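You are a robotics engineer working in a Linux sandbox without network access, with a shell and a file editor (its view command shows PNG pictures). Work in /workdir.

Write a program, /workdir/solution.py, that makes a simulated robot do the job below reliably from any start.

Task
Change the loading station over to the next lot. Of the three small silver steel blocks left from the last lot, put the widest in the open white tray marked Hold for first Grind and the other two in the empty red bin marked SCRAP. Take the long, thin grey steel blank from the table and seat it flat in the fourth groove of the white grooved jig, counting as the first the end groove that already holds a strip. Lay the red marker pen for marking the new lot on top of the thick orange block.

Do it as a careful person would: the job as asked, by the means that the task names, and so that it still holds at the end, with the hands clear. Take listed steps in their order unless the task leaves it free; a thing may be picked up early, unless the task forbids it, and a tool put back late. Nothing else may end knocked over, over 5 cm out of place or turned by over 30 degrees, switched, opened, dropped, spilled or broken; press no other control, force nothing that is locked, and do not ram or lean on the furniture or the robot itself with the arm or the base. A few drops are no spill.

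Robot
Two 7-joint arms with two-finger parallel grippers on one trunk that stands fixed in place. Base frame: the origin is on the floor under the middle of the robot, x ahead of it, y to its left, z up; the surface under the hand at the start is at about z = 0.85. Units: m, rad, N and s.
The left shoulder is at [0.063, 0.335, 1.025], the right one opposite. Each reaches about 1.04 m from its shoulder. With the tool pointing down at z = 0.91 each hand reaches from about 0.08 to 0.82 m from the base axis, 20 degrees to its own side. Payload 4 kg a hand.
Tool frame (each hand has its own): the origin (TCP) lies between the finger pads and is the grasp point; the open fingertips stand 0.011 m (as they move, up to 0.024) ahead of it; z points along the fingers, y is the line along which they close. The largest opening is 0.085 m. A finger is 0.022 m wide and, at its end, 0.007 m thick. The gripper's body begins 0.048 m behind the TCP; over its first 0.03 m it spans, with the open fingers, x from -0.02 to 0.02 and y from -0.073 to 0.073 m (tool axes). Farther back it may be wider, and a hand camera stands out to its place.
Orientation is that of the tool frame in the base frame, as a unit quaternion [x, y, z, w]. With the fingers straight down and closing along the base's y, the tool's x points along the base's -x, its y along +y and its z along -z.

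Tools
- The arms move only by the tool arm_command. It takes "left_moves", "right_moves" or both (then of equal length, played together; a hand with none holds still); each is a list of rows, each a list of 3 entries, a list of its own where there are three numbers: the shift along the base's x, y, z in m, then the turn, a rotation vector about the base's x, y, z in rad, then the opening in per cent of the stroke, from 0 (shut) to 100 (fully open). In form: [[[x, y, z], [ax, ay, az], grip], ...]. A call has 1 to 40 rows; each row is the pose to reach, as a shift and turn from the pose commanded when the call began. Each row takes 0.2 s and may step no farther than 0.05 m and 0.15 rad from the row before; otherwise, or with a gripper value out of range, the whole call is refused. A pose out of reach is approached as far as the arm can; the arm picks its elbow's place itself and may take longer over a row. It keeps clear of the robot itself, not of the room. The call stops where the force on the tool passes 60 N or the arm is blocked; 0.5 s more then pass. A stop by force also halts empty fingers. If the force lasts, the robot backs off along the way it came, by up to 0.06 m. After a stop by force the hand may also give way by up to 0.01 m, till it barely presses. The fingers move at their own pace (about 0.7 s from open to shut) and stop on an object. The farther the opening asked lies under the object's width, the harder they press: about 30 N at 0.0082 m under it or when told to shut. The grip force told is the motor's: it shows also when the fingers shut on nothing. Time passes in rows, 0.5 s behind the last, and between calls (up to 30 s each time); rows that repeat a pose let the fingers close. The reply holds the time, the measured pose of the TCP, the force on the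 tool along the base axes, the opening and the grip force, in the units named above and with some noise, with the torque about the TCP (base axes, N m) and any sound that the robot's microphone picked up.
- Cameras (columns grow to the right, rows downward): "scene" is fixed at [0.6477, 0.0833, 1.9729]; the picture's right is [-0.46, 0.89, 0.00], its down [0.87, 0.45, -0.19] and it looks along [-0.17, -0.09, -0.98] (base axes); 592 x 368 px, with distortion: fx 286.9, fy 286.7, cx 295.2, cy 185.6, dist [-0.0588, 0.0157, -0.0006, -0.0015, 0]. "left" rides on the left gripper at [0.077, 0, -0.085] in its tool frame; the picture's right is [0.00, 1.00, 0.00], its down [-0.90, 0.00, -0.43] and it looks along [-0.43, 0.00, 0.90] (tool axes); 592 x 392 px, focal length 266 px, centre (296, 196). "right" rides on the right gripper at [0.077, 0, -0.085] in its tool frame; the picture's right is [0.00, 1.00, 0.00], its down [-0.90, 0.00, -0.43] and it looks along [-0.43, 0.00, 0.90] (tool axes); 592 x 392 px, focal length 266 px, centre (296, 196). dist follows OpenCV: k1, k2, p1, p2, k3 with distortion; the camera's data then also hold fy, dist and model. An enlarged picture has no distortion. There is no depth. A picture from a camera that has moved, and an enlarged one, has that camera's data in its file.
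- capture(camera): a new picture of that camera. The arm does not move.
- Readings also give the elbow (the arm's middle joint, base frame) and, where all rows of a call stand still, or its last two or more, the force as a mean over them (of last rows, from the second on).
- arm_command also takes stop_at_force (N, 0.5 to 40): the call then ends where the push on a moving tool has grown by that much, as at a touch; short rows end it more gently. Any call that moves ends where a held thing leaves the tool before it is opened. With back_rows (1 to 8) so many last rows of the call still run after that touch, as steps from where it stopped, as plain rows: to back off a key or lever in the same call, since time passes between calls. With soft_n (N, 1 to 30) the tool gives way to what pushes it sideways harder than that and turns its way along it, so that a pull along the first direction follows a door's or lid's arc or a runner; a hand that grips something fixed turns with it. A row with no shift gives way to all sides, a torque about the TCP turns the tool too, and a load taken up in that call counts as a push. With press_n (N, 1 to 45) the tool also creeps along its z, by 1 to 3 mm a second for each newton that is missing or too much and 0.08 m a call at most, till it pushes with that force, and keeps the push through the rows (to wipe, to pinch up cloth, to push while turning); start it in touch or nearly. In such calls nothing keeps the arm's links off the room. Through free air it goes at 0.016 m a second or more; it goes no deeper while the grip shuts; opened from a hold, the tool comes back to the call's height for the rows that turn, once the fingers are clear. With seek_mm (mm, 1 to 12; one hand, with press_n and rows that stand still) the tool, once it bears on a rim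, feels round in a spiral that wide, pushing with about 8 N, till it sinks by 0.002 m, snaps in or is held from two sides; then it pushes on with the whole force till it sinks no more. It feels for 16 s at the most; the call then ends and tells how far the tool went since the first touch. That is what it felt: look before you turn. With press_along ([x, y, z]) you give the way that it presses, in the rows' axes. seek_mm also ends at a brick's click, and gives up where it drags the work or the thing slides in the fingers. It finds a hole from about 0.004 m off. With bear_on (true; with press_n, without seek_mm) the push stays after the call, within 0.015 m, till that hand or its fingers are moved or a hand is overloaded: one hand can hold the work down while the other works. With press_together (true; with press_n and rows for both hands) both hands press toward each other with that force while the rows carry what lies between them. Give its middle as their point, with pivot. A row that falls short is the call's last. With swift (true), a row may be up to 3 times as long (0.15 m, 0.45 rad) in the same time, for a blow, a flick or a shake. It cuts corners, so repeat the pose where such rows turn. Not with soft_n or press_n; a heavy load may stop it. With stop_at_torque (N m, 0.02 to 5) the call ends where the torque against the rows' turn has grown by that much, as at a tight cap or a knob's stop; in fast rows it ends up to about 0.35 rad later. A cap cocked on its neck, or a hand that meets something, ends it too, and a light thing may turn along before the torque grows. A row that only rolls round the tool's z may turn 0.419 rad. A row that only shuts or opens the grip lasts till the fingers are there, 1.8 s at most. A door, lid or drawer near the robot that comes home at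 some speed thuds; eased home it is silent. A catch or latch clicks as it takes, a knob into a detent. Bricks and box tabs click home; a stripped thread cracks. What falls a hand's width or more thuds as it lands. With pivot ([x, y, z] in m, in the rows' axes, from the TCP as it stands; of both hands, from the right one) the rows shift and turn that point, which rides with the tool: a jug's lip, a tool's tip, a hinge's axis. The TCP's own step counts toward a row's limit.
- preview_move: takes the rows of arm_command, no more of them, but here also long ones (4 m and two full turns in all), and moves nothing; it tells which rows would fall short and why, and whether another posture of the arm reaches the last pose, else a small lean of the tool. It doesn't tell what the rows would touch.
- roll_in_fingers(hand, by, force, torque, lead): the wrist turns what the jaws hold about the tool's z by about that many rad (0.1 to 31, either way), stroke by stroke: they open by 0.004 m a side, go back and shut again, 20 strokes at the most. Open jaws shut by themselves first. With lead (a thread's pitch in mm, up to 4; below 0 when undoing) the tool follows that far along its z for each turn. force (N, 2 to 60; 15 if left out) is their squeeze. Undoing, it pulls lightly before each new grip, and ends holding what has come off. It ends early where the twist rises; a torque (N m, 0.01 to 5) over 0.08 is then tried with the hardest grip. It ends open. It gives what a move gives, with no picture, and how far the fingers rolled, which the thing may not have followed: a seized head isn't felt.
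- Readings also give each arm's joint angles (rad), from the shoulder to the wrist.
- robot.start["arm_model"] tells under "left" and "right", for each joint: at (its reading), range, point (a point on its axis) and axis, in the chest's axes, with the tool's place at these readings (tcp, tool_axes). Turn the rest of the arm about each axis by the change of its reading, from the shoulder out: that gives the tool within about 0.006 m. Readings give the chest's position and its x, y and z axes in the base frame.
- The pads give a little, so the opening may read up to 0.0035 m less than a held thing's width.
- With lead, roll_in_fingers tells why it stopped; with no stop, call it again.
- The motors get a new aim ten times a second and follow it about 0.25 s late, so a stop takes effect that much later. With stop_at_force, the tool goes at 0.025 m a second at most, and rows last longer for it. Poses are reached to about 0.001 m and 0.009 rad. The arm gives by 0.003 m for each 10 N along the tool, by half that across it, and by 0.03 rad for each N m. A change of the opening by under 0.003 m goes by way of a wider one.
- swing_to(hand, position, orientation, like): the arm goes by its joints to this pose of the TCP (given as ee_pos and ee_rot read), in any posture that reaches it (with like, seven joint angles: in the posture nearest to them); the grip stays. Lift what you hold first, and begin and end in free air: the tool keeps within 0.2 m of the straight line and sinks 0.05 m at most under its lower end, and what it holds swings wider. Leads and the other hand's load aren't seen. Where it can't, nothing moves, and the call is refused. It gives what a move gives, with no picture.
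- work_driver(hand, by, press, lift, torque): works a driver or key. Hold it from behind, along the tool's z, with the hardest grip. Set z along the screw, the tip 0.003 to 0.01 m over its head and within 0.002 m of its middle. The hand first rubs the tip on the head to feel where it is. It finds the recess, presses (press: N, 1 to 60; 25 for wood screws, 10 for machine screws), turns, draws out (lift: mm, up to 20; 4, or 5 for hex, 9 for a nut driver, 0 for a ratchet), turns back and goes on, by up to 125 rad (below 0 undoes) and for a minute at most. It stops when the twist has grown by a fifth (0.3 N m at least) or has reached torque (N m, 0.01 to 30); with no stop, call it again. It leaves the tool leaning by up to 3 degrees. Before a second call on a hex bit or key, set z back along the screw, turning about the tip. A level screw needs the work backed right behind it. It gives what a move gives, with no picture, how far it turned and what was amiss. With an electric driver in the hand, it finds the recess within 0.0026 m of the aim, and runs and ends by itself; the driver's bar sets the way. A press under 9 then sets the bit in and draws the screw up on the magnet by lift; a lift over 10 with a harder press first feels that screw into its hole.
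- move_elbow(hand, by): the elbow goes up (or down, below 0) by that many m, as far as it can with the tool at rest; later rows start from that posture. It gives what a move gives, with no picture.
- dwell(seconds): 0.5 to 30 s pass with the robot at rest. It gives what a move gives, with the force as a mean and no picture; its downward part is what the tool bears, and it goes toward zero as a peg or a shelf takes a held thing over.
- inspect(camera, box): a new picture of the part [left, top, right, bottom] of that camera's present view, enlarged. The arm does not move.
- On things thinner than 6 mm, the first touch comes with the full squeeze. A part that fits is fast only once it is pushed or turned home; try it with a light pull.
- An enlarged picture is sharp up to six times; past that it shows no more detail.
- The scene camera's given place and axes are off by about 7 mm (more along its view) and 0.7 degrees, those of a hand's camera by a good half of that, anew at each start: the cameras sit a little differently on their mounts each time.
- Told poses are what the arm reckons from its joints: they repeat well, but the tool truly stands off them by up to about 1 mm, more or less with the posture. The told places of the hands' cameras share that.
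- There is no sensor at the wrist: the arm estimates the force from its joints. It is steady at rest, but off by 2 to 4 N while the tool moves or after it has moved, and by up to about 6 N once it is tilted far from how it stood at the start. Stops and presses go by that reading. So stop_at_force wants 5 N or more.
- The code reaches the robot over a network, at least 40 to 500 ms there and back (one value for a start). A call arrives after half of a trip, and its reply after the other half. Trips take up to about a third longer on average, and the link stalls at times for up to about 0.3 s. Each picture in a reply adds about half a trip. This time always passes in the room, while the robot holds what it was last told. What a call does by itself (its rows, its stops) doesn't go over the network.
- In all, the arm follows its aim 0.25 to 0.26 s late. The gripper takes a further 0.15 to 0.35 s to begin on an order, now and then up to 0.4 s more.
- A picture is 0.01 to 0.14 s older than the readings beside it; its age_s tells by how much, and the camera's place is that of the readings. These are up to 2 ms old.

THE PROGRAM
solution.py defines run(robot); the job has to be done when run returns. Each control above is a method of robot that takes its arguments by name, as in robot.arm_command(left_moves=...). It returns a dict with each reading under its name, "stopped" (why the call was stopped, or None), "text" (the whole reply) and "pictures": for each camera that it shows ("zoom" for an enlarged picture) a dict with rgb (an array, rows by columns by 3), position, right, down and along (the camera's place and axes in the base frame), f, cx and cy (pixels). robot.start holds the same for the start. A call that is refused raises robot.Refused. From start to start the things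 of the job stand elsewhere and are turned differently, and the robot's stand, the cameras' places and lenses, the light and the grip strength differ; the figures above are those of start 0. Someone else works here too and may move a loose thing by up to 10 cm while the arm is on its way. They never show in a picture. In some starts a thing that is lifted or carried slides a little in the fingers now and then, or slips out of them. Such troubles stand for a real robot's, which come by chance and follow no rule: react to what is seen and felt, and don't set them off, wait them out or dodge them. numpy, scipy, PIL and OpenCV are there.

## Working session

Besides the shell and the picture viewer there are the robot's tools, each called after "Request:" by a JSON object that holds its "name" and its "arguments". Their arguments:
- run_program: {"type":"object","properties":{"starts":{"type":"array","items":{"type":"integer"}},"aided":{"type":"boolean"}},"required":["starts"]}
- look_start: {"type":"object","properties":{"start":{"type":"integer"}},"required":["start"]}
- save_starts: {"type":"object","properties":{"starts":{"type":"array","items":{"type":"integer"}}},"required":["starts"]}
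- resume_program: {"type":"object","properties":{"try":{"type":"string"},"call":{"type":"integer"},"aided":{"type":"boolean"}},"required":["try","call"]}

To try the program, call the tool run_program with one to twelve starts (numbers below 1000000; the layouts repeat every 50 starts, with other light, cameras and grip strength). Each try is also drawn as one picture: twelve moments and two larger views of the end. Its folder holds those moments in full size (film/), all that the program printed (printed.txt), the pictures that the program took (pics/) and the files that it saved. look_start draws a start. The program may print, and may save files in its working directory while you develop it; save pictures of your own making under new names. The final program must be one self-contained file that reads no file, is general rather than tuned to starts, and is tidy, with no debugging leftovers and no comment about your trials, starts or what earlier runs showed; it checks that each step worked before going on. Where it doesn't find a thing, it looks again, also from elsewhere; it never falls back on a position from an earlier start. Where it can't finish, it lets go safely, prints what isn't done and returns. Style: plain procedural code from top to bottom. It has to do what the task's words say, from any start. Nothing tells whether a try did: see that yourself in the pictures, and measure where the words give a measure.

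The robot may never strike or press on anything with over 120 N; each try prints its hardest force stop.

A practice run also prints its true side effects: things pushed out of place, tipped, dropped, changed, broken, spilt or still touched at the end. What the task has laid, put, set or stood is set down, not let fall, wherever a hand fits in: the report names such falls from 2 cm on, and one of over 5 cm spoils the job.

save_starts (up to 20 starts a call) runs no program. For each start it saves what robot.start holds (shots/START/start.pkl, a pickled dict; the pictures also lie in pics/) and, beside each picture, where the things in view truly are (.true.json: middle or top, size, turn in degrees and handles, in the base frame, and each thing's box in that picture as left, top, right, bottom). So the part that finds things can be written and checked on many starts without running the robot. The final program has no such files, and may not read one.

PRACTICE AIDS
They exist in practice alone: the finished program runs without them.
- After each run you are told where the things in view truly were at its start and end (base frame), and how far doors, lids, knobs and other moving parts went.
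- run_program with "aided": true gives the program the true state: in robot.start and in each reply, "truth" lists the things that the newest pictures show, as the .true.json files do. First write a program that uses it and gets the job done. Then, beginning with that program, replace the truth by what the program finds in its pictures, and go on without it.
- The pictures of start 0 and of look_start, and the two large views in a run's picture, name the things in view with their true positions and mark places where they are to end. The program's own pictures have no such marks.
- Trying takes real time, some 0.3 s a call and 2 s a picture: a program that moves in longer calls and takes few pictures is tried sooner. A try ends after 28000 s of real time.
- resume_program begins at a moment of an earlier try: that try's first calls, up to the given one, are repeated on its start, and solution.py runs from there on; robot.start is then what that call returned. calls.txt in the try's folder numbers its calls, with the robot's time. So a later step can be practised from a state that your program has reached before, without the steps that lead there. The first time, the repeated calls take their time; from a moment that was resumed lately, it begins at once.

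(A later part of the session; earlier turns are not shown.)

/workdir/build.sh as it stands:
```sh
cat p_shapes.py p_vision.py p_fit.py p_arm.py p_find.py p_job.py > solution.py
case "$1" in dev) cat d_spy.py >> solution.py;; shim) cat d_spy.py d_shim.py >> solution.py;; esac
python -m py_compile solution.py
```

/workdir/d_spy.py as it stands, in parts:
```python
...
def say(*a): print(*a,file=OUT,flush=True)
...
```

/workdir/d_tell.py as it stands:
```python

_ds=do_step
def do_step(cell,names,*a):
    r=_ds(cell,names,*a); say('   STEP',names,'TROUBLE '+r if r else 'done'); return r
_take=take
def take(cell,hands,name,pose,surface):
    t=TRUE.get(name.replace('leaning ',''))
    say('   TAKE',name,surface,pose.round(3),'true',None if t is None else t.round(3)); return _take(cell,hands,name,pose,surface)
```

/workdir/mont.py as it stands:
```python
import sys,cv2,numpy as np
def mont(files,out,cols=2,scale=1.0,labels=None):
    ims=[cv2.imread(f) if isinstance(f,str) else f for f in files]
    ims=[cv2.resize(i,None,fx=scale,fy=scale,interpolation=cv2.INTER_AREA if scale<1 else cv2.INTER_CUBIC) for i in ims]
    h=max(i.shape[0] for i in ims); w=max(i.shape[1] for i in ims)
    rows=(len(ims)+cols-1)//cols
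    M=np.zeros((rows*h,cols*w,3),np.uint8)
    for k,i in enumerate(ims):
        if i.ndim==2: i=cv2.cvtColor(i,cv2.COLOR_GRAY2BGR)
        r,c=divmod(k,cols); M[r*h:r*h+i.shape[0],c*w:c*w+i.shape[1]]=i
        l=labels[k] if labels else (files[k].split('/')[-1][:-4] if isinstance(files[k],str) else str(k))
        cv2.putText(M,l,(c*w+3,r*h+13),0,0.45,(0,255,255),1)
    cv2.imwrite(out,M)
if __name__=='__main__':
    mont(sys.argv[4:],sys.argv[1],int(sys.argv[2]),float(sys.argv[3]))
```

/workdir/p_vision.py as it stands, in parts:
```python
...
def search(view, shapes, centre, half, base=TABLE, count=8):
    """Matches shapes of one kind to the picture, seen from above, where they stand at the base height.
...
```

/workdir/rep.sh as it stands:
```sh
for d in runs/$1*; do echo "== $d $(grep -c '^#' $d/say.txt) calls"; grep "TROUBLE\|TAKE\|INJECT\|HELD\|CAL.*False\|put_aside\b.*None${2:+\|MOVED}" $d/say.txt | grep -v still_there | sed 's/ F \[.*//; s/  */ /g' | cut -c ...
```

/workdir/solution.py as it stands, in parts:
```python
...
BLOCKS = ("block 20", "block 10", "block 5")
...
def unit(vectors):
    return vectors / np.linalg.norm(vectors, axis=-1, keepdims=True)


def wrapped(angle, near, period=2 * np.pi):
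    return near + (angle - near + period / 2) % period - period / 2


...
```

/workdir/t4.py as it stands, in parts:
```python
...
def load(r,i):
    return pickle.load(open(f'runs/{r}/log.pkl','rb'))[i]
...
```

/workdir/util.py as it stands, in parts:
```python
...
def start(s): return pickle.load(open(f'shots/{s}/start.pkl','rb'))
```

```bash
cd /workdir; ./rep.sh 044 1; grep -n -A14 "TAKE block 5" runs/044_start35/say.txt | cut -c1-200; grep -A60 "TAKE block 10" runs/044_start38/say.txt | grep -v "seen\|PIC" | cut -c1-200 | head -50
```

```text
== runs/044_start35 133 calls
 TAKE block 20 table [0.609 0.16 0.566] true [0.609 0.161 0.559 0.85 0.859 0. ]
 TAKE block 10 table [ 0.392 -0.334 2.113] true [ 0.391 -0.333 2.112 0.85 0.859 0. ]
 TAKE block 5 table [ 0.41 -0.2 0.961] true [ 0.41 -0.2 0.96 0.85 0.859 0. ]
 TAKE blank table [ 0.316 -0.022 1.719] true [ 0.314 -0.022 1.71 0.85 0.852 0. ]
 HELD [ 2.08 -0.53 -1.03] plan [3. 0. 0.] true [ 2.46 0.6 -1.46]
 TAKE marker table [0.53 0.146 1.156] true [0.531 0.145 1.169 0.85 0.868 0. ]
== runs/044_start38 178 calls
 TAKE block 20 table [0.608 0.268 1.019] true [ 0.608 0.267 -2.129 0.85 0.859 0. ]
 TAKE block 5 table [ 0.403 -0.178 0.347] true [ 0.403 -0.178 0.349 0.85 0.859 0. ]
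 TAKE block 10 table [ 0.416 -0.24 1.871] true [ 0.415 -0.24 1.868 0.85 0.859 0. ]
 TAKE blank table [0.538 0.127 0.111] true [ 0.538 0.127 -3.037 0.85 0.852 0. ]
 RESULT put_aside None
 TROUBLE RuntimeError('the hand cannot get at its place')
 MOVED blank [ 0.538 0.127 -3.037] [ 0.352 0.004 -1.571]
 TAKE blank table [0.352 0.004 1.562] true [ 0.352 0.004 -1.571 0.85 0.852 0. ]
 HELD [ 4.21 0.6 -0.69] plan [3. 0. 0.] true [3.27 1.06 0.12]
 TAKE marker table [0.413 0.213 2.697] true [0.414 0.213 2.705 0.85 0.868 0. ]
 MOVED marker [0.414 0.213 2.705] [0.442 0.127 2.897]
 TROUBLE RuntimeError('it is not between the fingers')
 TAKE marker table [0.443 0.127 2.904] true [ 0.442 0.127 2.897 0.847 0.873 72. ]
== runs/044_start53 147 calls
 TAKE block 20 table [0.436 0.211 0.495] true [ 0.437 0.211 -2.653 0.85 0.859 0. ]
 TAKE block 5 table [ 0.257 -0.104 2.661] true [ 0.255 -0.103 -0.506 0.85 0.859 0. ]
 TROUBLE RuntimeError('the right hand did not get through: out of reach')
 TAKE block 10 table [ 0.308 -0.28 0.148] true [ 0.307 -0.279 0.14 0.85 0.859 0. ]
 TAKE blank table [0.244 0.081 1.617] true [0.243 0.082 1.606 0.85 0.852 0. ]
 HELD [3.16 1.08 0.8 ] plan [3. 0. 0.] true [ 3.47 -0.1 -0.12]
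 TAKE marker table [0.345 0.22 1.202] true [0.346 0.219 1.204 0.85 0.868 0. ]
== runs/044_start85 135 calls
 TAKE block 20 table [0.61 0.161 0.552] true [0.609 0.161 0.559 0.85 0.859 0. ]
 TAKE block 10 table [ 0.391 -0.333 2.094] true [ 0.391 -0.333 2.112 0.85 0.859 0. ]
 TAKE block 5 table [ 0.41 -0.2 0.957] true [ 0.41 -0.2 0.96 0.85 0.859 0. ]
 TAKE blank table [ 0.313 -0.022 1.708] true [ 0.314 -0.022 1.71 0.85 0.852 0. ]
 HELD [ 4.41 -0.56 -1.03] plan [3. 0. 0.] true [ 2.61 -0.7 -0.23]
 TAKE marker table [0.531 0.146 1.151] true [0.531 0.145 1.169 0.85 0.868 0. ]
100:   TAKE block 5 table [ 0.41  -0.2    0.961] true [ 0.41  -0.2    0.96   0.85   0.859  0.   ]
101-#71 200.3 r move/travel/pick_up 6r g15 [0.4031, -0.2084, 0.9064] F [0.8, 0.0, -0.2] gap 0.0132 0.1 j [-0.1, 0.2, -0.3, 2.3, -0.3, 0.4, 0.9] 
102-#72 201.7 r take/take/do_step 2r g15 [0.4029, -0.208, 0.9063] F [0.6, 0.1, -0.7] gap 0.0132 0.1 j [-0.1, 0.2, -0.3, 2.3, -0.3, 0.4, 0.9] 
103-#73 202.8 r move/pick_up/take 1r g15 [0.4018, -0.2092, 0.9061] F [1.4, -0.1, -1.0] gap 0.0132 0.0 j [-0.1, 0.2, -0.3, 2.3, -0.3, 0.4, 0.9] 
104-#74 206.6 r <genexpr>/lower/pick_up 14r g15 [0.4026, -0.2086, 0.8787] F [0.5, 0.5, 0.5] gap 0.0132 0.0 j [-0.2, 0.3, -0.4, 2.3, -0.4, 0.3, 1.0] 
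105-#75 208.6 r take/take/do_step 2r g0 [0.4027, -0.2086, 0.8792] F [0.5, 0.5, 1.5] gap 0.0048 37.1 j [-0.2, 0.3, -0.4, 2.3, -0.4, 0.3, 1.0] 
106-#76 210.5 r move/pick_up/take 4r g0 [0.4024, -0.209, 0.9032] F [0.4, -0.5, -1.7] gap 0.0048 37.1 j [-0.2, 0.2, -0.3, 2.3, -0.4, 0.4, 0.9] 
107-#77 215.6 r move/travel/bring 11r g0 [0.685, -0.222, 1.0246] F [1.9, -0.6, -2.5] gap 0.0048 36.6 j [0.2, 0.7, -0.1, 0.8, 0.0, 1.4, -0.2] 
108-#78 PIC 26 right bring:bin
109-   seen ['bin'] on table 0.9s: 0.92 bin [0.71, -0.262, 1.572] err -1.3,-0.5mm 0.1deg | 0.62 bin [0.71, -0.18, 7.869] err 80.9,-0.4mm 0.9deg | 0.53 bin [0.613, -0.323, 3.146] err -61.6,96.8mm -89.8
110-   RESULT still_there True
111-#79 218.5 r move/set_down/put_in 1r g0 [0.7159, -0.2222, 1.014] F [0.1, -1.4, -2.6] gap 0.0048 37.2 j [0.2, 0.8, -0.0, 0.7, 0.0, 1.5, -0.2] 
112-#80 224.4 r <genexpr>/lower/set_down 25r g0 [0.716, -0.2224, 0.8931] F [0.2, -0.4, 0.5] gap 0.0048 37.4 j [0.1, 0.9, -0.0, 1.0, 0.1, 1.2, -0.2] 
113-#81 227.0 r <genexpr>/lower/set_down 12r g0 [0.7163, -0.2221, 0.8879] F [0.0, 0.5, 0.1] gap 0.0048 37.4 j [0.1, 0.9, -0.0, 1.0, 0.1, 1.2, -0.2] ['stopped in row 8 (right hand): the force on the to
114-#82 229.5 r set_down/put_in/g 2r g15 [0.7152, -0.2219, 0.8879] F [-0.4, 1.0, -0.3] gap 0.0128 0.1 j [0.1, 0.9, -0.0, 1.0, 0.1, 1.2, -0.2] 
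   TAKE block 10 table [ 0.416 -0.24   1.871] true [ 0.415 -0.24   1.868  0.85   0.859  0.   ]
#75 173.3 r move/travel/pick_up 16r g51 [0.4118, -0.2408, 0.9039] F [0.4, 1.9, -0.7] gap 0.0428 0.0 j [0.5, 0.1, 0.2, 2.3, 0.0, 0.3, -0.2] 
#76 174.3 r take/take/do_step 2r g51 [0.4118, -0.2407, 0.9044] F [0.5, 1.8, -1.0] gap 0.0428 0.0 j [0.5, 0.1, 0.2, 2.3, 0.0, 0.3, -0.2] 
#77 175.1 r move/pick_up/take 1r g51 [0.4117, -0.2406, 0.9044] F [0.6, 1.7, -1.4] gap 0.0428 0.0 j [0.5, 0.1, 0.2, 2.3, 0.1, 0.3, -0.2] 
#78 178.7 r <genexpr>/lower/pick_up 15r g51 [0.4118, -0.2403, 0.8762] F [0.7, 0.5, 0.3] gap 0.0428 0.1 j [0.4, 0.2, 0.2, 2.4, 0.0, 0.2, -0.2] 
#79 180.6 r take/take/do_step 2r g0 [0.4119, -0.2402, 0.8764] F [0.7, 0.5, 0.3] gap 0.036 25.8 j [0.4, 0.2, 0.2, 2.4, 0.0, 0.2, -0.2] 
#80 182.0 r move/pick_up/take 4r g0 [0.4115, -0.2407, 0.9013] F [0.4, 0.4, -3.1] gap 0.036 25.9 j [0.5, 0.2, 0.2, 2.3, 0.1, 0.3, -0.2] 
#81 186.0 r move/travel/bring 10r g0 [0.6858, -0.1724, 1.0229] F [0.7, -0.3, -1.6] gap 0.036 25.9 j [0.3, 0.8, 0.2, 0.8, -0.2, 1.5, -0.2] 
   RESULT still_there True
#83 187.8 r move/set_down/put_in 1r g0 [0.7156, -0.1731, 1.014] F [0.7, 0.5, -1.0] gap 0.036 25.6 j [0.3, 0.9, 0.2, 0.6, -0.2, 1.5, -0.2] 
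#84 193.4 r <genexpr>/lower/set_down 25r g0 [0.7153, -0.1732, 0.89] F [1.4, 0.2, -0.2] gap 0.036 25.4 j [0.3, 0.9, 0.2, 0.9, -0.2, 1.2, -0.1] 
#85 195.4 r <genexpr>/lower/set_down 12r g0 [0.7153, -0.1734, 0.8881] F [1.2, 0.4, 0.6] gap 0.036 25.8 j [0.3, 0.9, 0.2, 0.9, -0.2, 1.2, -0.1] ['stopped in row 7 (right hand): the force on the tool ch
#86 196.8 r set_down/put_in/g 2r g52 [0.715, -0.1734, 0.8878] F [0.3, 0.3, 1.6] gap 0.0448 0.2 j [0.3, 0.9, 0.2, 0.9, -0.2, 1.2, -0.1] 
#87 197.8 r move/set_down/put_in 2r g52 [0.7163, -0.1729, 0.9002] F [1.3, -0.5, -1.9] gap 0.0448 0.0 j [0.3, 0.9, 0.2, 0.9, -0.2, 1.2, -0.1] 
#88 199.8 r move/set_down/put_in 3r g52 [0.7151, -0.1732, 1.0136] F [0.5, -0.5, -0.7] gap 0.0448 0.1 j [0.3, 0.9, 0.2, 0.6, -0.2, 1.5, -0.2] 
   RESULT still_there True
   RESULT put_in True
   STEP ['block 10', 'block 5'] done
#90 205.7 r move/travel/park 16r g52 [0.3812, -0.649, 1.0848] F [0.4, -0.4, -0.9] gap 0.0448 0.1 j [-0.5, 0.3, 0.4, 1.3, -0.1, 1.5, 0.9] 
#91 211.5 l move/travel/go_over 26r g100 [0.3967, 0.1441, 1.0542] F [3.0, 0.2, -1.5] gap 0.0852 0.0 j [-0.1, 0.3, -0.8, 1.6, 0.2, 1.4, 2.4] 
#93 223.0 l move/travel/park 14r g100 [0.3801, 0.6489, 1.0837] F [0.4, 1.5, -1.0] gap 0.0852 0.0 j [-0.9, 0.3, -0.2, 1.3, 0.0, 1.5, 2.4] 
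#94 228.8 r move/travel/go_over 22r g100 [0.5261, 0.1133, 0.9754] F [0.0, -0.5, -1.3] gap 0.0848 0.1 j [0.8, 0.8, 0.2, 1.0, -0.1, 1.3, -0.6] 
   TAKE blank table [0.538 0.127 0.111] true [ 0.538  0.127 -3.037  0.85   0.852  0.   ]
#96 233.0 r move/travel/pick_up 4r g33 [0.5739, 0.1306, 0.9038] F [0.6, 0.0, -1.0] gap 0.0284 0.1 j [0.9, 0.9, 0.2, 1.0, 0.0, 1.0, -0.7] 
#97 234.0 r take/take/do_step 2r g33 [0.5739, 0.1306, 0.9038] F [0.6, -0.1, -1.2] gap 0.0284 0.0 j [0.9, 0.9, 0.2, 1.0, 0.0, 1.0, -0.7] 
#98 234.8 r move/pick_up/take 1r g33 [0.5733, 0.1318, 0.9037] F [0.9, -0.3, -1.3] gap 0.0284 0.0 j [0.9, 0.9, 0.2, 1.0, 0.0, 1.0, -0.7] 
#99 238.9 r <genexpr>/lower/pick_up 17r g33 [0.5744, 0.1312, 0.876] F [0.4, 0.2, 0.3] gap 0.0284 0.0 j [0.9, 0.9, 0.2, 1.1, -0.0, 1.0, -0.7] ['stopped in row 17 (right hand): the force on the tool cha
#100 239.7 r pick_up/take/take 1r g33 [0.5742, 0.1308, 0.876] F [1.0, 1.2, 1.1] gap 0.028 0.1 j [0.9, 0.9, 0.2, 1.1, -0.0, 1.0, -0.7] 
#101 241.7 r take/take/do_step 2r g8 [0.5741, 0.1305, 0.8766] F [0.7, 0.7, 2.5] gap 0.012 12.8 j [0.9, 0.9, 0.2, 1.1, -0.0, 1.0, -0.7] 
#102 243.1 r move/pick_up/take 4r g8 [0.5739, 0.131, 0.8998] F [0.5, 0.1, -1.9] gap 0.012 12.4 j [0.9, 0.9, 0.2, 1.0, 0.0, 1.0, -0.7] 
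#103 247.4 r move/travel/put_aside 18r g8 [0.3514, 0.0398, 0.9057] F [0.5, 0.1, -1.4] gap 0.012 12.1 j [0.5, 0.4, -0.4, 1.9, -0.1, 0.6, 0.8] 
#104 248.2 r move/set_down/put_aside 1r g8 [0.3511, 0.0398, 0.9068] F [0.8, 0.0, -1.5] gap 0.012 12.8 j [0.5, 0.4, -0.4, 1.9, -0.1, 0.6, 0.8] 
#105 249.8 r <genexpr>/lower/set_down 5r g8 [0.3508, 0.04, 0.8858] F [1.2, -0.8, 0.0] gap 0.012 12.1 j [0.5, 0.5, -0.4, 1.9, -0.1, 0.6, 0.8] 
#106 252.5 r <genexpr>/lower/set_down 12r g8 [0.3524, 0.0404, 0.8766] F [0.6, -0.7, 0.1] gap 0.012 12.8 j [0.5, 0.5, -0.4, 1.9, -0.1, 0.6, 0.8] ['stopped in row 10 (right hand): the force on the tool 
#107 253.9 r set_down/put_aside/g 2r g24 [0.3523, 0.0404, 0.8766] F [0.4, -0.3, -0.5] gap 0.02 0.0 j [0.5, 0.5, -0.4, 1.9, -0.1, 0.6, 0.8] 
#108 255.1 r move/set_down/put_aside 3r g24 [0.3509, 0.0404, 0.8965] F [0.9, -0.4, -1.5] gap 0.02 0.1 j [0.5, 0.5, -0.4, 1.9, -0.1, 0.6, 0.8] 
#109 255.8 r move/set_down/put_aside 1r g24 [0.3512, 0.0389, 0.9159] F [1.5, -0.7, -1.5] gap 0.02 0.0 j [0.5, 0.4, -0.4, 1.9, -0.1, 0.7, 0.8] 
   RESULT put_aside None
   TROUBLE RuntimeError('the hand cannot get at its place')
#110 256.8 r move/back_off/back_off 2r g24 [0.3514, 0.0401, 0.936] F [2.0, 0.3, -2.1] gap 0.02 0.1 j [0.5, 0.4, -0.4, 1.8, -0.1, 0.7, 0.8] 
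#111 260.3 r move/travel/go_over 14r g100 [0.5062, -0.1364, 1.04] F [0.2, 1.5, -0.8] gap 0.0852 0.0 j [0.5, 0.4, 0.1, 1.3, -0.0, 1.4, -0.4] 
   MOVED blank [ 0.538  0.127 -3.037] [ 0.352  0.004 -1.571]
#113 262.9 r move/travel/go_over 2r g100 [0.5358, -0.1153, 1.0604] F [0.1, -0.9, -1.2] gap 0.0852 0.1 j [0.5, 0.5, 0.1, 1.1, -0.0, 1.5, -0.4] 
#115 268.9 r move/travel/go_over 26r g100 [0.5368, -0.1767, 1.0595] F [-0.2, -0.9, -1.2] gap 0.0852 0.0 j [-0.0, 0.5, -0.6, 1.2, 0.3, 1.5, 2.6] 
#117 270.6 r move/travel/go_over 4r g100 [0.4661, -0.0964, 1.0606] F [1.0, -0.2, -0.6] gap 0.0852 0.0 j [0.1, 0.5, -0.6, 1.3, 0.3, 1.5, 2.4] 
#119 295.3 r move/travel/park 16r g100 [0.3802, -0.65, 1.0834] F [1.0, 0.8, -0.7] gap 0.0852 0.0 j [-0.9, 0.3, -0.1, 1.3, 0.0, 1.5, 2.4] 
#120 300.1 l move/travel/go_over 17r g100 [0.352, 0.0489, 1.054] F [1.5, 0.1, -2.0] gap 0.0852 0.0 j [0.2, 0.3, -0.8, 1.5, 0.2, 1.4, 2.1] 
```

```bash
cd /workdir; grep -B6 -A26 "TAKE block 5" runs/044_start53/say.txt | grep -v "seen\|PIC" | cut -c1-260; python - <<'EOF'
import pickle
s=pickle.load(open('shots/0/start.pkl','rb'))
for j in s['arm_model']['right']['joints'] if 'joints' in s['arm_model']['right'] else s['arm_model']['right'].items(): print(j)
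EOF
```

```text
#54 127.2 r move/travel/go_over 4r g100 [0.2573, -0.1041, 0.9827] F [0.7, 1.9, 0.7] gap 0.0851 0.1 j [0.4, 0.1, -0.4, 2.0, 0.0, 1.1, 1.8] 
   TAKE block 5 table [ 0.257 -0.104  2.661] true [ 0.255 -0.103 -0.506  0.85   0.859  0.   ]
#56 129.9 r move/travel/pick_up 4r g25 [0.2465, -0.0997, 0.9062] F [-0.1, 1.1, 0.7] gap 0.0218 0.0 j [0.9, 0.2, -0.3, 2.2, 0.4, 0.8, 1.3] 
#57 131.0 r take/take/do_step 2r g25 [0.2466, -0.0999, 0.9059] F [0.0, -0.3, 0.0] gap 0.0218 0.1 j [0.9, 0.2, -0.3, 2.2, 0.4, 0.8, 1.3] 
#58 131.9 r move/pick_up/take 1r g25 [0.2479, -0.0996, 0.9058] F [1.4, -0.5, -0.6] gap 0.0218 0.0 j [0.8, 0.2, -0.3, 2.2, 0.4, 0.8, 1.3] 
#59 135.6 r <genexpr>/lower/pick_up 15r g25 [0.2471, -0.0992, 0.8773] F [0.3, 0.0, 0.6] gap 0.0218 0.1 j [0.9, 0.3, -0.3, 2.2, 0.4, 0.7, 1.2] 
#60 137.2 r take/take/do_step 2r g0 [0.2471, -0.0991, 0.8774] F [1.0, 1.7, 0.7] gap 0.0051 18.8 j [0.9, 0.3, -0.3, 2.2, 0.4, 0.7, 1.2] 
#61 138.7 r move/pick_up/take 4r g0 [0.247, -0.099, 0.9031] F [-0.2, 1.4, -0.5] gap 0.0048 18.6 j [0.9, 0.2, -0.3, 2.2, 0.4, 0.8, 1.3] 
#62 143.9 r move/travel/bring 13r g0 [0.6182, -0.1451, 1.0226] F [0.6, 1.6, -2.0] gap 0.0048 19.2 j [0.3, 0.7, -0.1, 0.9, 0.1, 1.5, 2.5] 
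   RESULT still_there True
#64 146.2 r move/set_down/put_in 1r g0 [0.5878, -0.1336, 1.0146] F [0.4, 1.5, -0.8] gap 0.0048 19.0 j [0.3, 0.6, -0.1, 1.0, 0.1, 1.5, 2.4] 
#65 151.9 r <genexpr>/lower/set_down 25r g0 [0.5887, -0.1346, 0.8908] F [0.1, -0.6, 0.7] gap 0.0048 18.4 j [0.3, 0.7, -0.1, 1.3, 0.1, 1.1, 2.4] 
#66 154.0 r <genexpr>/lower/set_down 12r g0 [0.5892, -0.1352, 0.8866] F [-0.8, 0.4, 1.4] gap 0.0048 19.2 j [0.3, 0.7, -0.1, 1.3, 0.1, 1.1, 2.4] ['stopped in row 7 (right hand): the force on the tool changed by as muc']
#67 155.5 r set_down/put_in/g 2r g15 [0.5892, -0.1352, 0.8866] F [0.2, 0.7, 1.0] gap 0.0128 0.0 j [0.3, 0.7, -0.1, 1.3, 0.1, 1.1, 2.4] 
#68 156.6 r move/set_down/put_in 2r g15 [0.5883, -0.1353, 0.9014] F [0.4, 0.9, -0.9] gap 0.0128 0.0 j [0.3, 0.7, -0.1, 1.3, 0.1, 1.2, 2.4] 
#69 157.8 r move/set_down/put_in 3r g15 [0.5891, -0.1348, 1.0146] F [0.9, 0.9, 0.3] gap 0.0128 0.0 j [0.3, 0.7, -0.1, 1.0, 0.1, 1.5, 2.4] 
   RESULT still_there True
   RESULT put_in True
   STEP ['block 10', 'block 5'] done
#71 161.6 r move/travel/go_over 10r g100 [0.2262, -0.1282, 1.0536] F [0.0, 0.3, -1.3] gap 0.0851 0.0 j [0.5, -0.1, -0.4, 1.9, -0.0, 1.3, 2.3] 
#73 167.3 r move/travel/go_over 12r g100 [0.154, -0.235, 0.9826] F [2.8, 1.7, 0.7] gap 0.0851 0.1 j [0.2, -0.4, -0.3, 2.3, -0.2, 1.2, 1.3] 
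('at', [0.53477, 0.01326, 0.02391, 1.34181, -0.00087, 1.78704, 2.63143])
('range', [[-3.05433, 3.05433], [-2.19911, 2.19911], [-3.05433, 3.05433], [0.03491, 2.53073], [-3.05433, 3.05433], [-2.04204, 2.04204], [-3.05433, 3.05433]])
('point', [[0.06, -0.33, -0.1284], [0.0627, -0.3346, 0.0], [0.0684, -0.3387, 0.2104], [0.0676, -0.3317, 0.4207], [0.2421, -0.2266, 0.4654], [0.3323, -0.1758, 0.4881], [0.3321, -0.1756, 0.3206]])
('axis', [[0.0, 0.0, 1.0], [-0.5096, 0.8604, 0.0], [-0.0114, -0.0067, -0.9999], [-0.489, 0.8723, -0.0003], [-0.852, -0.4777, -0.2142], [-0.4891, 0.8722, 0.0005], [0.0005, -0.0003, 1.0]])
('slides', [False, False, False, False, False, False, False])
('tcp', [0.3321, -0.1756, 0.1786])
('tool_axes', [[-1.0, -0.0009, 0.0005], [-0.0009, 1.0, 0.0003], [-0.0005, 0.0003, -1.0]])
```

```bash
cd /workdir; grep -B22 -A14 "TROUBLE" runs/044_start53/say.txt | cut -c1-260
```

```text
#32 82.3 l move/travel/go_over 4r g100 [0.4373, 0.2114, 0.9823] F [-1.1, 0.6, -1.1] gap 0.0851 0.1 j [-0.2, 0.4, -0.7, 1.7, 0.2, 1.1, 2.1] 
#33 PIC 18 left look_closely:['block 20']
   seen ['block 20'] on table 1.0s: 0.80 block 20 [0.436, 0.211, 0.495] err 0.6,-0.2mm 0.4deg | 0.35 block 5 [0.473, 0.17, 2.999] err 58.4,344.8mm 20.8deg | 0.32 block 5 [0.512, 0.17, 0.157] err 92.8,363.4mm 38.0deg
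   TAKE block 20 table [0.436 0.211 0.495] true [ 0.437  0.211 -2.653  0.85   0.859  0.   ]
#34 84.9 l move/travel/pick_up 3r g42 [0.4366, 0.2105, 0.9043] F [-0.6, -0.3, 1.0] gap 0.0368 0.1 j [-0.2, 0.5, -0.6, 1.9, 0.3, 0.9, 2.0] 
#35 86.0 l take/take/do_step 2r g42 [0.4368, 0.2106, 0.9046] F [-0.6, -0.2, 0.3] gap 0.0368 0.0 j [-0.2, 0.5, -0.6, 1.9, 0.3, 0.9, 2.0] 
#36 86.9 l move/pick_up/take 1r g42 [0.4366, 0.2113, 0.9038] F [-0.5, -0.8, -0.3] gap 0.0368 0.1 j [-0.2, 0.5, -0.6, 1.9, 0.3, 0.9, 2.0] 
#37 90.4 l <genexpr>/lower/pick_up 14r g42 [0.4359, 0.2105, 0.876] F [-0.3, 0.3, 1.0] gap 0.0368 0.1 j [-0.1, 0.5, -0.6, 1.9, 0.4, 0.8, 2.0] 
#38 92.1 l take/take/do_step 2r g0 [0.4359, 0.2106, 0.8761] F [-0.7, 0.4, 1.1] gap 0.0198 20.6 j [-0.1, 0.5, -0.6, 1.9, 0.4, 0.8, 2.0] 
#39 93.6 l move/pick_up/take 4r g0 [0.4356, 0.2107, 0.9008] F [-0.9, 1.1, -1.7] gap 0.0198 20.7 j [-0.2, 0.5, -0.6, 1.9, 0.4, 0.9, 2.0] 
#40 97.9 l move/travel/bring 15r g0 [0.6738, 0.3088, 0.9584] F [-1.0, -1.2, 0.0] gap 0.0198 21.3 j [-0.1, 0.8, -0.3, 0.9, 0.2, 1.4, 1.4] 
#41 PIC 19 left bring:tray
   seen ['tray'] on table 0.5s: 0.65 tray [0.673, 0.331, 1.575] err 0.7,-0.6mm 0.2deg | 0.52 tray [0.632, 0.288, 0.003] err 43.9,-42.5mm -89.8deg | 0.52 tray [0.716, 0.288, 0.004] err 43.6,42.1mm -89.8deg
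   RESULT still_there True
#42 99.7 l move/set_down/put_in 1r g0 [0.6731, 0.3306, 0.9506] F [-0.2, -2.0, -0.6] gap 0.0198 20.3 j [-0.1, 0.8, -0.3, 0.9, 0.2, 1.4, 1.4] 
#43 103.0 l <genexpr>/lower/set_down 13r g0 [0.6734, 0.3321, 0.8894] F [-0.8, -0.1, 0.1] gap 0.0198 20.9 j [-0.2, 0.9, -0.3, 1.0, 0.3, 1.3, 1.4] 
#44 105.8 l <genexpr>/lower/set_down 12r g0 [0.673, 0.3321, 0.88] F [-0.7, 1.2, 1.3] gap 0.0198 20.6 j [-0.2, 0.9, -0.3, 1.1, 0.3, 1.2, 1.4] ['stopped in row 11 (left hand): the force on the tool changed by as muc']
#45 107.3 l set_down/put_in/g 2r g33 [0.6733, 0.331, 0.8802] F [-0.3, 1.6, 0.0] gap 0.0282 0.1 j [-0.1, 0.9, -0.3, 1.1, 0.3, 1.2, 1.4] 
#46 108.6 l move/set_down/put_in 3r g33 [0.6736, 0.332, 0.8998] F [-1.2, 0.2, -0.8] gap 0.0282 0.1 j [-0.2, 0.9, -0.3, 1.0, 0.3, 1.3, 1.4] 
#47 109.7 l move/set_down/put_in 2r g33 [0.6726, 0.3318, 0.9506] F [-1.0, -0.8, -0.2] gap 0.0282 0.1 j [-0.1, 0.8, -0.3, 0.9, 0.2, 1.4, 1.4] 
#48 PIC 20 left put_in:tray
   seen ['tray'] on table 0.4s: 0.47 tray [0.674, 0.358, 1.575] err -25.9,-0.2mm 0.3deg | 0.44 tray [0.716, 0.315, 0.003] err 17.5,42.2mm -89.8deg | 0.43 tray [0.632, 0.315, 0.002] err 17.4,-42.5mm -89.9deg
   TROUBLE RESULT still_there False
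#49 113.9 l move/travel/go_over 14r g100 [0.6438, 0.3314, 1.0364] F [0.1, 0.4, -1.7] gap 0.0851 0.1 j [-0.0, 0.7, -0.0, 0.9, 0.0, 1.6, -0.0] 
#50 PIC 21 left look_closely:['tray']
   seen ['tray'] on table 0.6s: 0.98 tray [0.674, 0.332, 1.573] err -0.4,0.0mm 0.1deg | 0.49 tray [0.674, 0.389, 1.575] err -57.1,-0.1mm 0.2deg | 0.46 tray [0.611, 0.332, 1.573] err -0.3,-63.4mm 0.1deg
   RESULT put_in True
   STEP ['block 20'] done
#51 119.0 l move/travel/park 12r g100 [0.3807, 0.6497, 1.0839] F [-0.7, 0.6, -0.4] gap 0.0851 0.1 j [-0.7, 0.3, 0.1, 1.3, -0.0, 1.5, 0.8] 
#52 122.8 r move/travel/go_over 15r g100 [0.2268, -0.128, 1.0541] F [0.0, 1.8, -0.1] gap 0.0851 0.1 j [0.4, -0.1, -0.4, 1.9, -0.0, 1.3, 2.3] 
#53 PIC 22 right find:['block 10', 'block 5']
   seen ['marker'] on table 1.2s: 0.45 marker [0.308, 0.106, 1.312] err -119.1,-4.9mm 6.1deg | 0.42 marker [0.287, -0.271, 1.566] err -478.9,-120.8mm 20.7deg | 0.35 marker [0.173, -0.372, 0.002] err -613.5,-50.7mm -68.9deg
   seen ['block 10', 'block 5'] on table 1.6s: 0.73 block 5 [0.257, -0.104, 2.675] err 2.2,-0.4mm 2.3deg | 0.33 block 5 [0.237, 0.008, 1.599] err -69.4,88.7mm -59.4deg | 0.29 block 5 [0.234, 0.111, 1.609] err -122.2,177.1mm -58.8deg
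#54 127.2 r move/travel/go_over 4r g100 [0.2573, -0.1041, 0.9827] F [0.7, 1.9, 0.7] gap 0.0851 0.1 j [0.4, 0.1, -0.4, 2.0, 0.0, 1.1, 1.8] 
#55 PIC 23 right look_closely:['block 10', 'block 5']
   seen ['block 10', 'block 5'] on table 0.8s: 0.70 block 5 [0.257, -0.104, 2.661] err 2.2,-0.2mm 1.5deg | 0.25 block 5 [0.196, -0.12, 0.333] err -43.5,-43.5mm 48.1deg | 0.20 block 10 [0.178, -0.148, 1.642] err -109.6,147.7mm 86.1deg
   TAKE block 5 table [ 0.257 -0.104  2.661] true [ 0.255 -0.103 -0.506  0.85   0.859  0.   ]
--
#63 PIC 24 right bring:bin
   seen ['bin'] on table 1.0s: 0.92 bin [0.596, -0.138, 7.558] err -3.5,-1.2mm 1.0deg | 0.50 bin [0.674, -0.221, 2.844] err -59.0,-101.5mm -89.0deg | 0.47 bin [0.552, -0.284, 1.282] err -156.8,-4.3mm 1.4deg
   RESULT still_there True
#64 146.2 r move/set_down/put_in 1r g0 [0.5878, -0.1336, 1.0146] F [0.4, 1.5, -0.8] gap 0.0048 19.0 j [0.3, 0.6, -0.1, 1.0, 0.1, 1.5, 2.4] 
#65 151.9 r <genexpr>/lower/set_down 25r g0 [0.5887, -0.1346, 0.8908] F [0.1, -0.6, 0.7] gap 0.0048 18.4 j [0.3, 0.7, -0.1, 1.3, 0.1, 1.1, 2.4] 
#66 154.0 r <genexpr>/lower/set_down 12r g0 [0.5892, -0.1352, 0.8866] F [-0.8, 0.4, 1.4] gap 0.0048 19.2 j [0.3, 0.7, -0.1, 1.3, 0.1, 1.1, 2.4] ['stopped in row 7 (right hand): the force on the tool changed by as muc']
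#67 155.5 r set_down/put_in/g 2r g15 [0.5892, -0.1352, 0.8866] F [0.2, 0.7, 1.0] gap 0.0128 0.0 j [0.3, 0.7, -0.1, 1.3, 0.1, 1.1, 2.4] 
#68 156.6 r move/set_down/put_in 2r g15 [0.5883, -0.1353, 0.9014] F [0.4, 0.9, -0.9] gap 0.0128 0.0 j [0.3, 0.7, -0.1, 1.3, 0.1, 1.2, 2.4] 
#69 157.8 r move/set_down/put_in 3r g15 [0.5891, -0.1348, 1.0146] F [0.9, 0.9, 0.3] gap 0.0128 0.0 j [0.3, 0.7, -0.1, 1.0, 0.1, 1.5, 2.4] 
#70 PIC 25 right put_in:bin
   seen ['bin'] on table 0.7s: 0.76 bin [0.597, -0.138, 1.279] err -3.3,-2.2mm 1.3deg | 0.46 bin [0.626, -0.095, 4.581] err 46.7,-16.2mm 10.5deg | 0.44 bin [0.681, -0.231, 5.981] err -65.7,-111.1mm -89.3deg
   RESULT still_there True
   RESULT put_in True
   STEP ['block 10', 'block 5'] done
#71 161.6 r move/travel/go_over 10r g100 [0.2262, -0.1282, 1.0536] F [0.0, 0.3, -1.3] gap 0.0851 0.0 j [0.5, -0.1, -0.4, 1.9, -0.0, 1.3, 2.3] 
#72 PIC 26 right find:['block 10', 'block 5']
   seen ['marker'] on table 1.1s: 0.55 marker [0.305, 0.107, 1.254] err -119.0,-2.2mm 2.9deg | 0.43 marker [0.291, -0.272, 1.58] err -478.4,-125.2mm 21.5deg | 0.35 marker [0.172, -0.372, 0.015] err -613.6,-49.3mm -68.1deg
   seen ['block 10', 'block 5'] on table 1.5s: 0.28 block 5 [0.153, -0.235, 1.775] err -388.1,-228.9mm -60.3deg | 0.21 block 10 [0.243, 0.044, 1.623] err -18.4,329.1mm 85.0deg | 0.20 block 10 [0.241, 0.074, 1.623] err -15.9,358.6mm 85.0deg
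#73 167.3 r move/travel/go_over 12r g100 [0.154, -0.235, 0.9826] F [2.8, 1.7, 0.7] gap 0.0851 0.1 j [0.2, -0.4, -0.3, 2.3, -0.2, 1.2, 1.3] 
#74 PIC 27 right look_closely:['block 10', 'block 5']
   seen ['block 10', 'block 5'] on table 0.9s: 0.40 block 5 [0.152, -0.274, 1.542] err -377.2,-266.5mm -73.6deg | 0.27 block 5 [0.152, -0.214, 1.704] err -395.9,-209.2mm -64.4deg | 0.24 block 5 [0.151, -0.199, 1.542] err -400.8,-195.3mm -73.6deg
#75 171.4 r move/travel/go_over 2r g100 [0.1524, -0.2634, 0.9829] F [-0.2, 2.1, -0.3] gap 0.0851 0.0 j [1.0, -0.5, 0.2, 2.4, 0.1, 1.2, 0.8] 
   TROUBLE RuntimeError('the right hand did not get through: out of reach')
#76 172.5 r move/back_off/back_off 2r g100 [0.1522, -0.2636, 1.003] F [-0.6, 0.9, 0.2] gap 0.0851 0.2 j [1.0, -0.5, 0.2, 2.3, 0.1, 1.3, 0.8] 
#77 176.1 r move/travel/go_over 14r g100 [0.6262, -0.1465, 1.0485] F [0.8, 0.8, -1.2] gap 0.0851 0.1 j [0.5, 0.8, 0.5, 0.8, -0.3, 1.7, 2.7] 
#78 PIC 28 right look_closely:['bin']
   seen ['bin'] on table 0.9s: 0.97 bin [0.596, -0.137, 1.27] err -3.0,-1.4mm 0.8deg | 0.86 bin [0.612, -0.088, 4.41] err 48.4,-0.7mm 0.7deg | 0.50 bin [0.561, -0.022, 2.849] err 96.1,68.1mm -88.8deg
#79 180.2 r move/travel/go_over 11r g100 [0.2261, -0.1283, 1.0545] F [0.2, 1.1, -0.3] gap 0.0851 0.0 j [1.2, -0.1, 0.2, 1.9, 0.0, 1.3, 2.2] 
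#80 PIC 29 right find:['block 10', 'block 5']
   seen ['marker'] on table 1.1s: 0.43 marker [0.31, 0.106, 1.332] err -118.1,-6.9mm 7.3deg | 0.40 marker [0.295, 0.059, 4.597] err -167.2,-9.7mm 14.4deg | 0.37 marker [0.297, -0.275, 1.722] err -479.2,-131.5mm 29.7deg
   seen ['block 10', 'block 5'] on table 1.5s: 0.22 block 5 [0.156, -0.343, 1.542] err -352.2,-330.9mm -73.6deg | 0.22 block 10 [0.245, 0.009, 1.614] err -21.0,293.4mm 84.5deg | 0.20 block 10 [0.242, 0.067, 1.623] err -16.4,351.8mm 85.0deg
#81 184.5 r move/travel/go_over 2r g100 [0.2675, -0.1886, 1.0534] F [-0.2, 1.8, -0.2] gap 0.0851 0.0 j [1.1, -0.1, 0.4, 2.0, 0.1, 1.3, 2.5] 
#82 PIC 30 right find:['block 10', 'block 5']
   seen ['marker'] on table 1.1s: 0.49 marker [0.286, 0.059, 4.785] err -171.1,-1.9mm 25.2deg | 0.42 marker [0.293, -0.274, 1.627] err -479.3,-127.7mm 24.2deg | 0.32 marker [0.302, -0.319, 4.813] err -518.2,-152.1mm 26.8deg
   seen ['block 10', 'block 5'] on table 1.8s: 0.28 block 5 [0.306, -0.273, 0.086] err -231.3,-218.2mm 22.9deg | 0.26 block 5 [0.237, 0.041, 1.438] err -393.3,59.3mm -79.6deg | 0.24 block 5 [0.157, -0.364, 1.542] err -344.5,-350.7mm -73.6deg
#83 193.5 r move/travel/go_over 26r g100 [0.3063, -0.2725, 0.9834] F [0.0, 1.0, -0.4] gap 0.0851 0.0 j [0.6, -0.1, 0.3, 2.1, 0.0, 1.1, -0.2] 
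#84 PIC 31 right look_closely:['block 10', 'block 5']
```

```bash
cd /workdir; python - <<'EOF'
import glob,re,numpy as np
from collections import Counter
c=Counter(); bad=[]
for f in sorted(glob.glob('runs/0[2-4]*/say.txt')):
    L=open(f).read().split('\n')
    for i,l in enumerate(L):
        m=re.search(r' j \[(.*?)\]',l)
        if m:
            j=[float(x) for x in m.group(1).split(',')]
            if j[3]>=2.3: c[j[3]]+=1
            if 'out of reach' in L[i+1]: bad.append((f[5:18],l[:75],j))
print(c)
for b in bad: print(b)
EOF
python shows.py 1.0 044_start53:26,30 2>&1 | tail -1; cat shows.py | head -30
```

```text
Counter({2.3: 318, 2.4: 179, 2.5: 6})
('025_start53/s', '#178 938.2 l move/travel/pick_up 31r g33 [0.2413, -0.2835, 1.0279] F [1.5, ', [1.4, 0.9, 0.1, 0.6, 0.3, 1.7, -1.6])
('028_start10/s', '#86 210.6 r move/travel/park 16r g21 [0.4432, -0.5883, 1.0889] F [0.5, 0.8,', [-3.1, -0.8, -1.5, 1.3, -0.8, 1.9, 1.3])
('028_start10/s', '#90 220.4 r move/travel/park 15r g100 [0.4013, -0.5999, 1.0804] F [0.8, 1.1', [-3.1, -0.7, -1.5, 1.4, -0.8, 1.8, 1.4])
('028_start10/s', '#94 230.2 r move/travel/park 15r g100 [0.4008, -0.6015, 1.0804] F [0.2, 1.8', [-3.1, -0.7, -1.5, 1.4, -0.7, 1.8, 1.4])
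('028_start10/s', '#98 239.8 r move/travel/park 15r g100 [0.4012, -0.5999, 1.0794] F [-1.0, 0.', [-3.1, -0.7, -1.5, 1.4, -0.8, 1.8, 1.4])
('028_start10/s', '#102 250.1 r move/travel/park 15r g100 [0.4002, -0.6011, 1.0792] F [1.1, 0.', [-3.1, -0.7, -1.5, 1.4, -0.7, 1.8, 1.4])
('028_start10/s', '#106 260.4 r move/travel/park 15r g100 [0.401, -0.5999, 1.08] F [0.7, 0.9, ', [-3.1, -0.7, -1.6, 1.4, -0.7, 1.7, 1.4])
('028_start10/s', '#110 270.1 r move/travel/park 15r g100 [0.4007, -0.6002, 1.0796] F [0.2, -0', [-3.1, -0.7, -1.5, 1.4, -0.7, 1.7, 1.4])
('028_start10/s', '#114 279.9 r move/travel/park 15r g100 [0.4013, -0.5986, 1.079] F [-1.0, -0', [-3.1, -0.7, -1.6, 1.4, -0.7, 1.7, 1.4])
('028_start10/s', '#118 290.9 r move/travel/park 15r g100 [0.4002, -0.5993, 1.08] F [0.0, 1.7,', [-3.1, -0.7, -1.5, 1.4, -0.8, 1.8, 1.4])
('028_start10/s', '#122 300.5 r move/travel/park 15r g100 [0.4021, -0.6002, 1.0803] F [-0.2, 0', [-3.1, -0.7, -1.5, 1.4, -0.7, 1.7, 1.4])
('028_start10/s', '#124 302.4 r move/travel/park 2r g100 [0.4028, -0.601, 1.0801] F [-0.4, 1.2', [-3.1, -0.7, -1.6, 1.4, -0.7, 1.7, 1.4])
('028_start10/s', '#126 304.5 r move/travel/park 2r g100 [0.4025, -0.6019, 1.0813] F [0.2, 0.0', [-3.1, -0.7, -1.6, 1.4, -0.7, 1.7, 1.4])
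('028_start10/s', '#128 306.4 r move/travel/park 2r g100 [0.4021, -0.6038, 1.0817] F [-0.6, 0.', [-3.1, -0.7, -1.6, 1.4, -0.7, 1.7, 1.4])
('028_start10/s', '#130 308.4 r move/travel/park 2r g100 [0.4026, -0.6053, 1.0828] F [0.0, 0.7', [-3.1, -0.7, -1.6, 1.4, -0.7, 1.7, 1.4])
('028_start10/s', '#132 310.4 r move/travel/park 2r g100 [0.4023, -0.6064, 1.0827] F [-0.1, 1.', [-3.1, -0.7, -1.6, 1.4, -0.7, 1.7, 1.4])
('028_start10/s', '#134 312.4 r move/travel/park 2r g100 [0.4008, -0.6088, 1.0837] F [0.2, -0.', [-3.1, -0.7, -1.5, 1.4, -0.8, 1.7, 1.4])
('028_start10/s', '#136 314.4 r move/travel/park 2r g100 [0.3996, -0.611, 1.0847] F [-0.1, 0.5', [-3.1, -0.7, -1.6, 1.4, -0.7, 1.7, 1.4])
('028_start10/s', '#138 316.4 r move/travel/park 2r g100 [0.401, -0.6129, 1.0857] F [0.1, -0.1', [-3.1, -0.7, -1.6, 1.4, -0.7, 1.7, 1.4])
('028_start10/s', '#140 318.4 r move/travel/park 2r g100 [0.4014, -0.6139, 1.0862] F [-0.1, 0.', [-3.1, -0.7, -1.6, 1.4, -0.7, 1.7, 1.4])
('028_start10/s', '#142 320.4 r move/travel/park 2r g100 [0.4021, -0.6158, 1.0876] F [0.2, 0.5', [-3.1, -0.7, -1.6, 1.4, -0.7, 1.7, 1.4])
('028_start10/s', '#144 322.4 r move/travel/park 2r g100 [0.4029, -0.6168, 1.089] F [0.8, 0.0,', [-3.1, -0.7, -1.6, 1.4, -0.7, 1.7, 1.4])
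('028_start7/sa', '#39 93.7 l move/travel/park 21r g33 [0.7675, 0.1811, 1.071] F [-0.4, -0.2, ', [0.2, 1.1, 0.6, 0.0, -0.6, 1.8, -0.2])
('028_start7/sa', '#40 95.5 l move/travel/park 18r g33 [0.7659, 0.1812, 1.0781] F [0.1, 0.2, 0', [0.2, 1.0, 0.6, 0.0, -0.6, 1.8, -0.2])
('028_start8/sa', '#39 92.0 l move/travel/park 20r g33 [0.7487, 0.272, 1.0566] F [-0.3, -0.8, ', [0.1, 1.1, 0.2, 0.0, -0.2, 1.9, -0.1])
('028_start8/sa', '#40 93.8 l move/travel/park 17r g33 [0.7475, 0.2721, 1.0613] F [-0.2, 0.3, ', [0.1, 1.1, 0.2, 0.0, -0.2, 1.9, -0.1])
('028_start8/sa', '#41 95.6 l move/travel/park 17r g33 [0.7467, 0.2724, 1.0662] F [0.2, -0.9, ', [0.1, 1.1, 0.2, 0.0, -0.3, 1.9, -0.1])
('028_start8/sa', '#42 97.0 l move/travel/park 17r g33 [0.7452, 0.2723, 1.0696] F [-0.9, 1.0, ', [0.1, 1.1, 0.2, 0.0, -0.3, 1.9, -0.1])
('028_start8/sa', '#43 98.4 l move/travel/park 17r g33 [0.7444, 0.2727, 1.0737] F [0.0, -0.8, ', [0.1, 1.0, 0.2, 0.1, -0.3, 1.9, -0.1])
('028_start8/sa', '#44 99.9 l move/travel/park 17r g33 [0.743, 0.2725, 1.078] F [0.0, 0.0, -1.', [0.1, 1.0, 0.2, 0.0, -0.3, 1.9, -0.1])
('033_start73/s', '#66 229.6 r move/pick_up/take 4r g8 [0.4816, -0.219, 0.9496] F [0.5, 0.0, -', [0.6, 0.2, 0.5, 2.0, -0.3, 0.7, 0.5])
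('043_start35/s', '#77 213.8 r move/drag_clear/take 4r g0 [0.3831, -0.1821, 0.8944] F [-1.0, -', [0.6, 0.3, -0.1, 2.2, 0.5, 0.7, -1.1])
('043_start38/s', '#56 136.6 r move/drag_clear/take 4r g0 [0.3404, -0.2239, 0.8933] F [-0.1, -', [0.8, 0.1, 0.3, 2.4, 0.4, 0.5, 0.9])
('044_start53/s', '#75 171.4 r move/travel/go_over 2r g100 [0.1524, -0.2634, 0.9829] F [-0.2, ', [1.0, -0.5, 0.2, 2.4, 0.1, 1.2, 0.8])
import sys,pickle,glob
from mont import mont
ims=[];labs=[];C={}
for a in sys.argv[2:]:
    r,ii=a.split(':')
    L=pickle.load(open(glob.glob('runs/'+r+'*/log.pkl')[0],'rb'))
    for i in ii.split(','):
        l=L[int(i)]; ims.append(l['pic']['rgb'][...,::-1].copy()); labs.append(f"{r[4:]} {i} {l['name'][:22]}")
mont(ims,'pics/a.png',3,float(sys.argv[1]),labs)
```

View /workdir/pics/a.png

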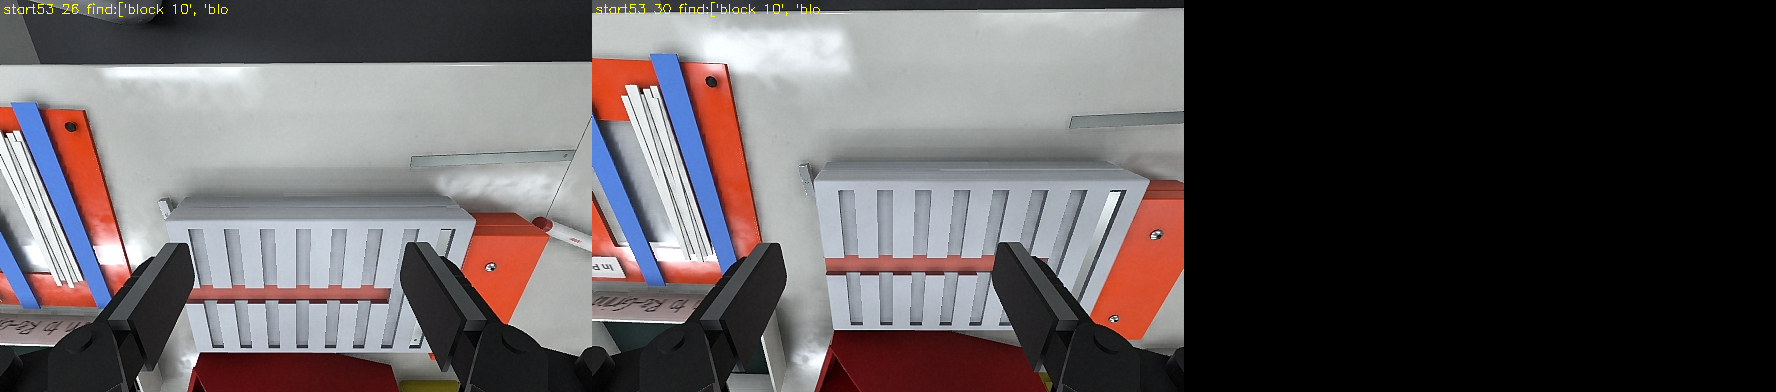

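```bash
cd /workdir; cat > d_force.py <<'EOF'

_bs=best_stance; DRAGGED=set()
def best_stance(cell,hand,options,*a):
    f=sys._getframe(1); L=f.f_locals; V=int(cell['station'][1]*1e4)%2 if 'station' in cell else 0
    if f.f_code.co_name=='plan_grasp' and L['name'] in BLOCKS:
        ends={'block 20':V,'block 10':1-V,'block 5':V}[L['name']]; lean={'block 20':.5,'block 10':.65,'block 5':.65}[L['name']]
        options=[o for o in options if L['by_ends']==ends and abs(np.linalg.norm(o[0][4:])-lean)<.01 and abs(wrapped(o[0][3]-L['pose'][2],0,np.pi/2))>.1]
    if f.f_code.co_name=='plan_drag' and len(options)>1:
        options=[o for o in options if o[0][4:]@unit(L['shift'][:2])<-.29]
    r=_bs(cell,hand,options,*a)
    if r is not None and f.f_code.co_name in('plan_grasp','plan_drag'): say('   INJECT',f.f_code.co_name,L['name'],L.get('by_ends'),r.round(3),L.get('shift',0))
    return r
_fp=first_plan
def first_plan(plan,cell,hands,name,*a):
    if plan is plan_grasp and name in('marker','blank') and name not in DRAGGED:
        DRAGGED.add(name); return None
    return _fp(plan,cell,hands,name,*a)
EOF
./build.sh dev; cat d_tell.py d_force.py >> solution.py
```

```text
(no output)
```

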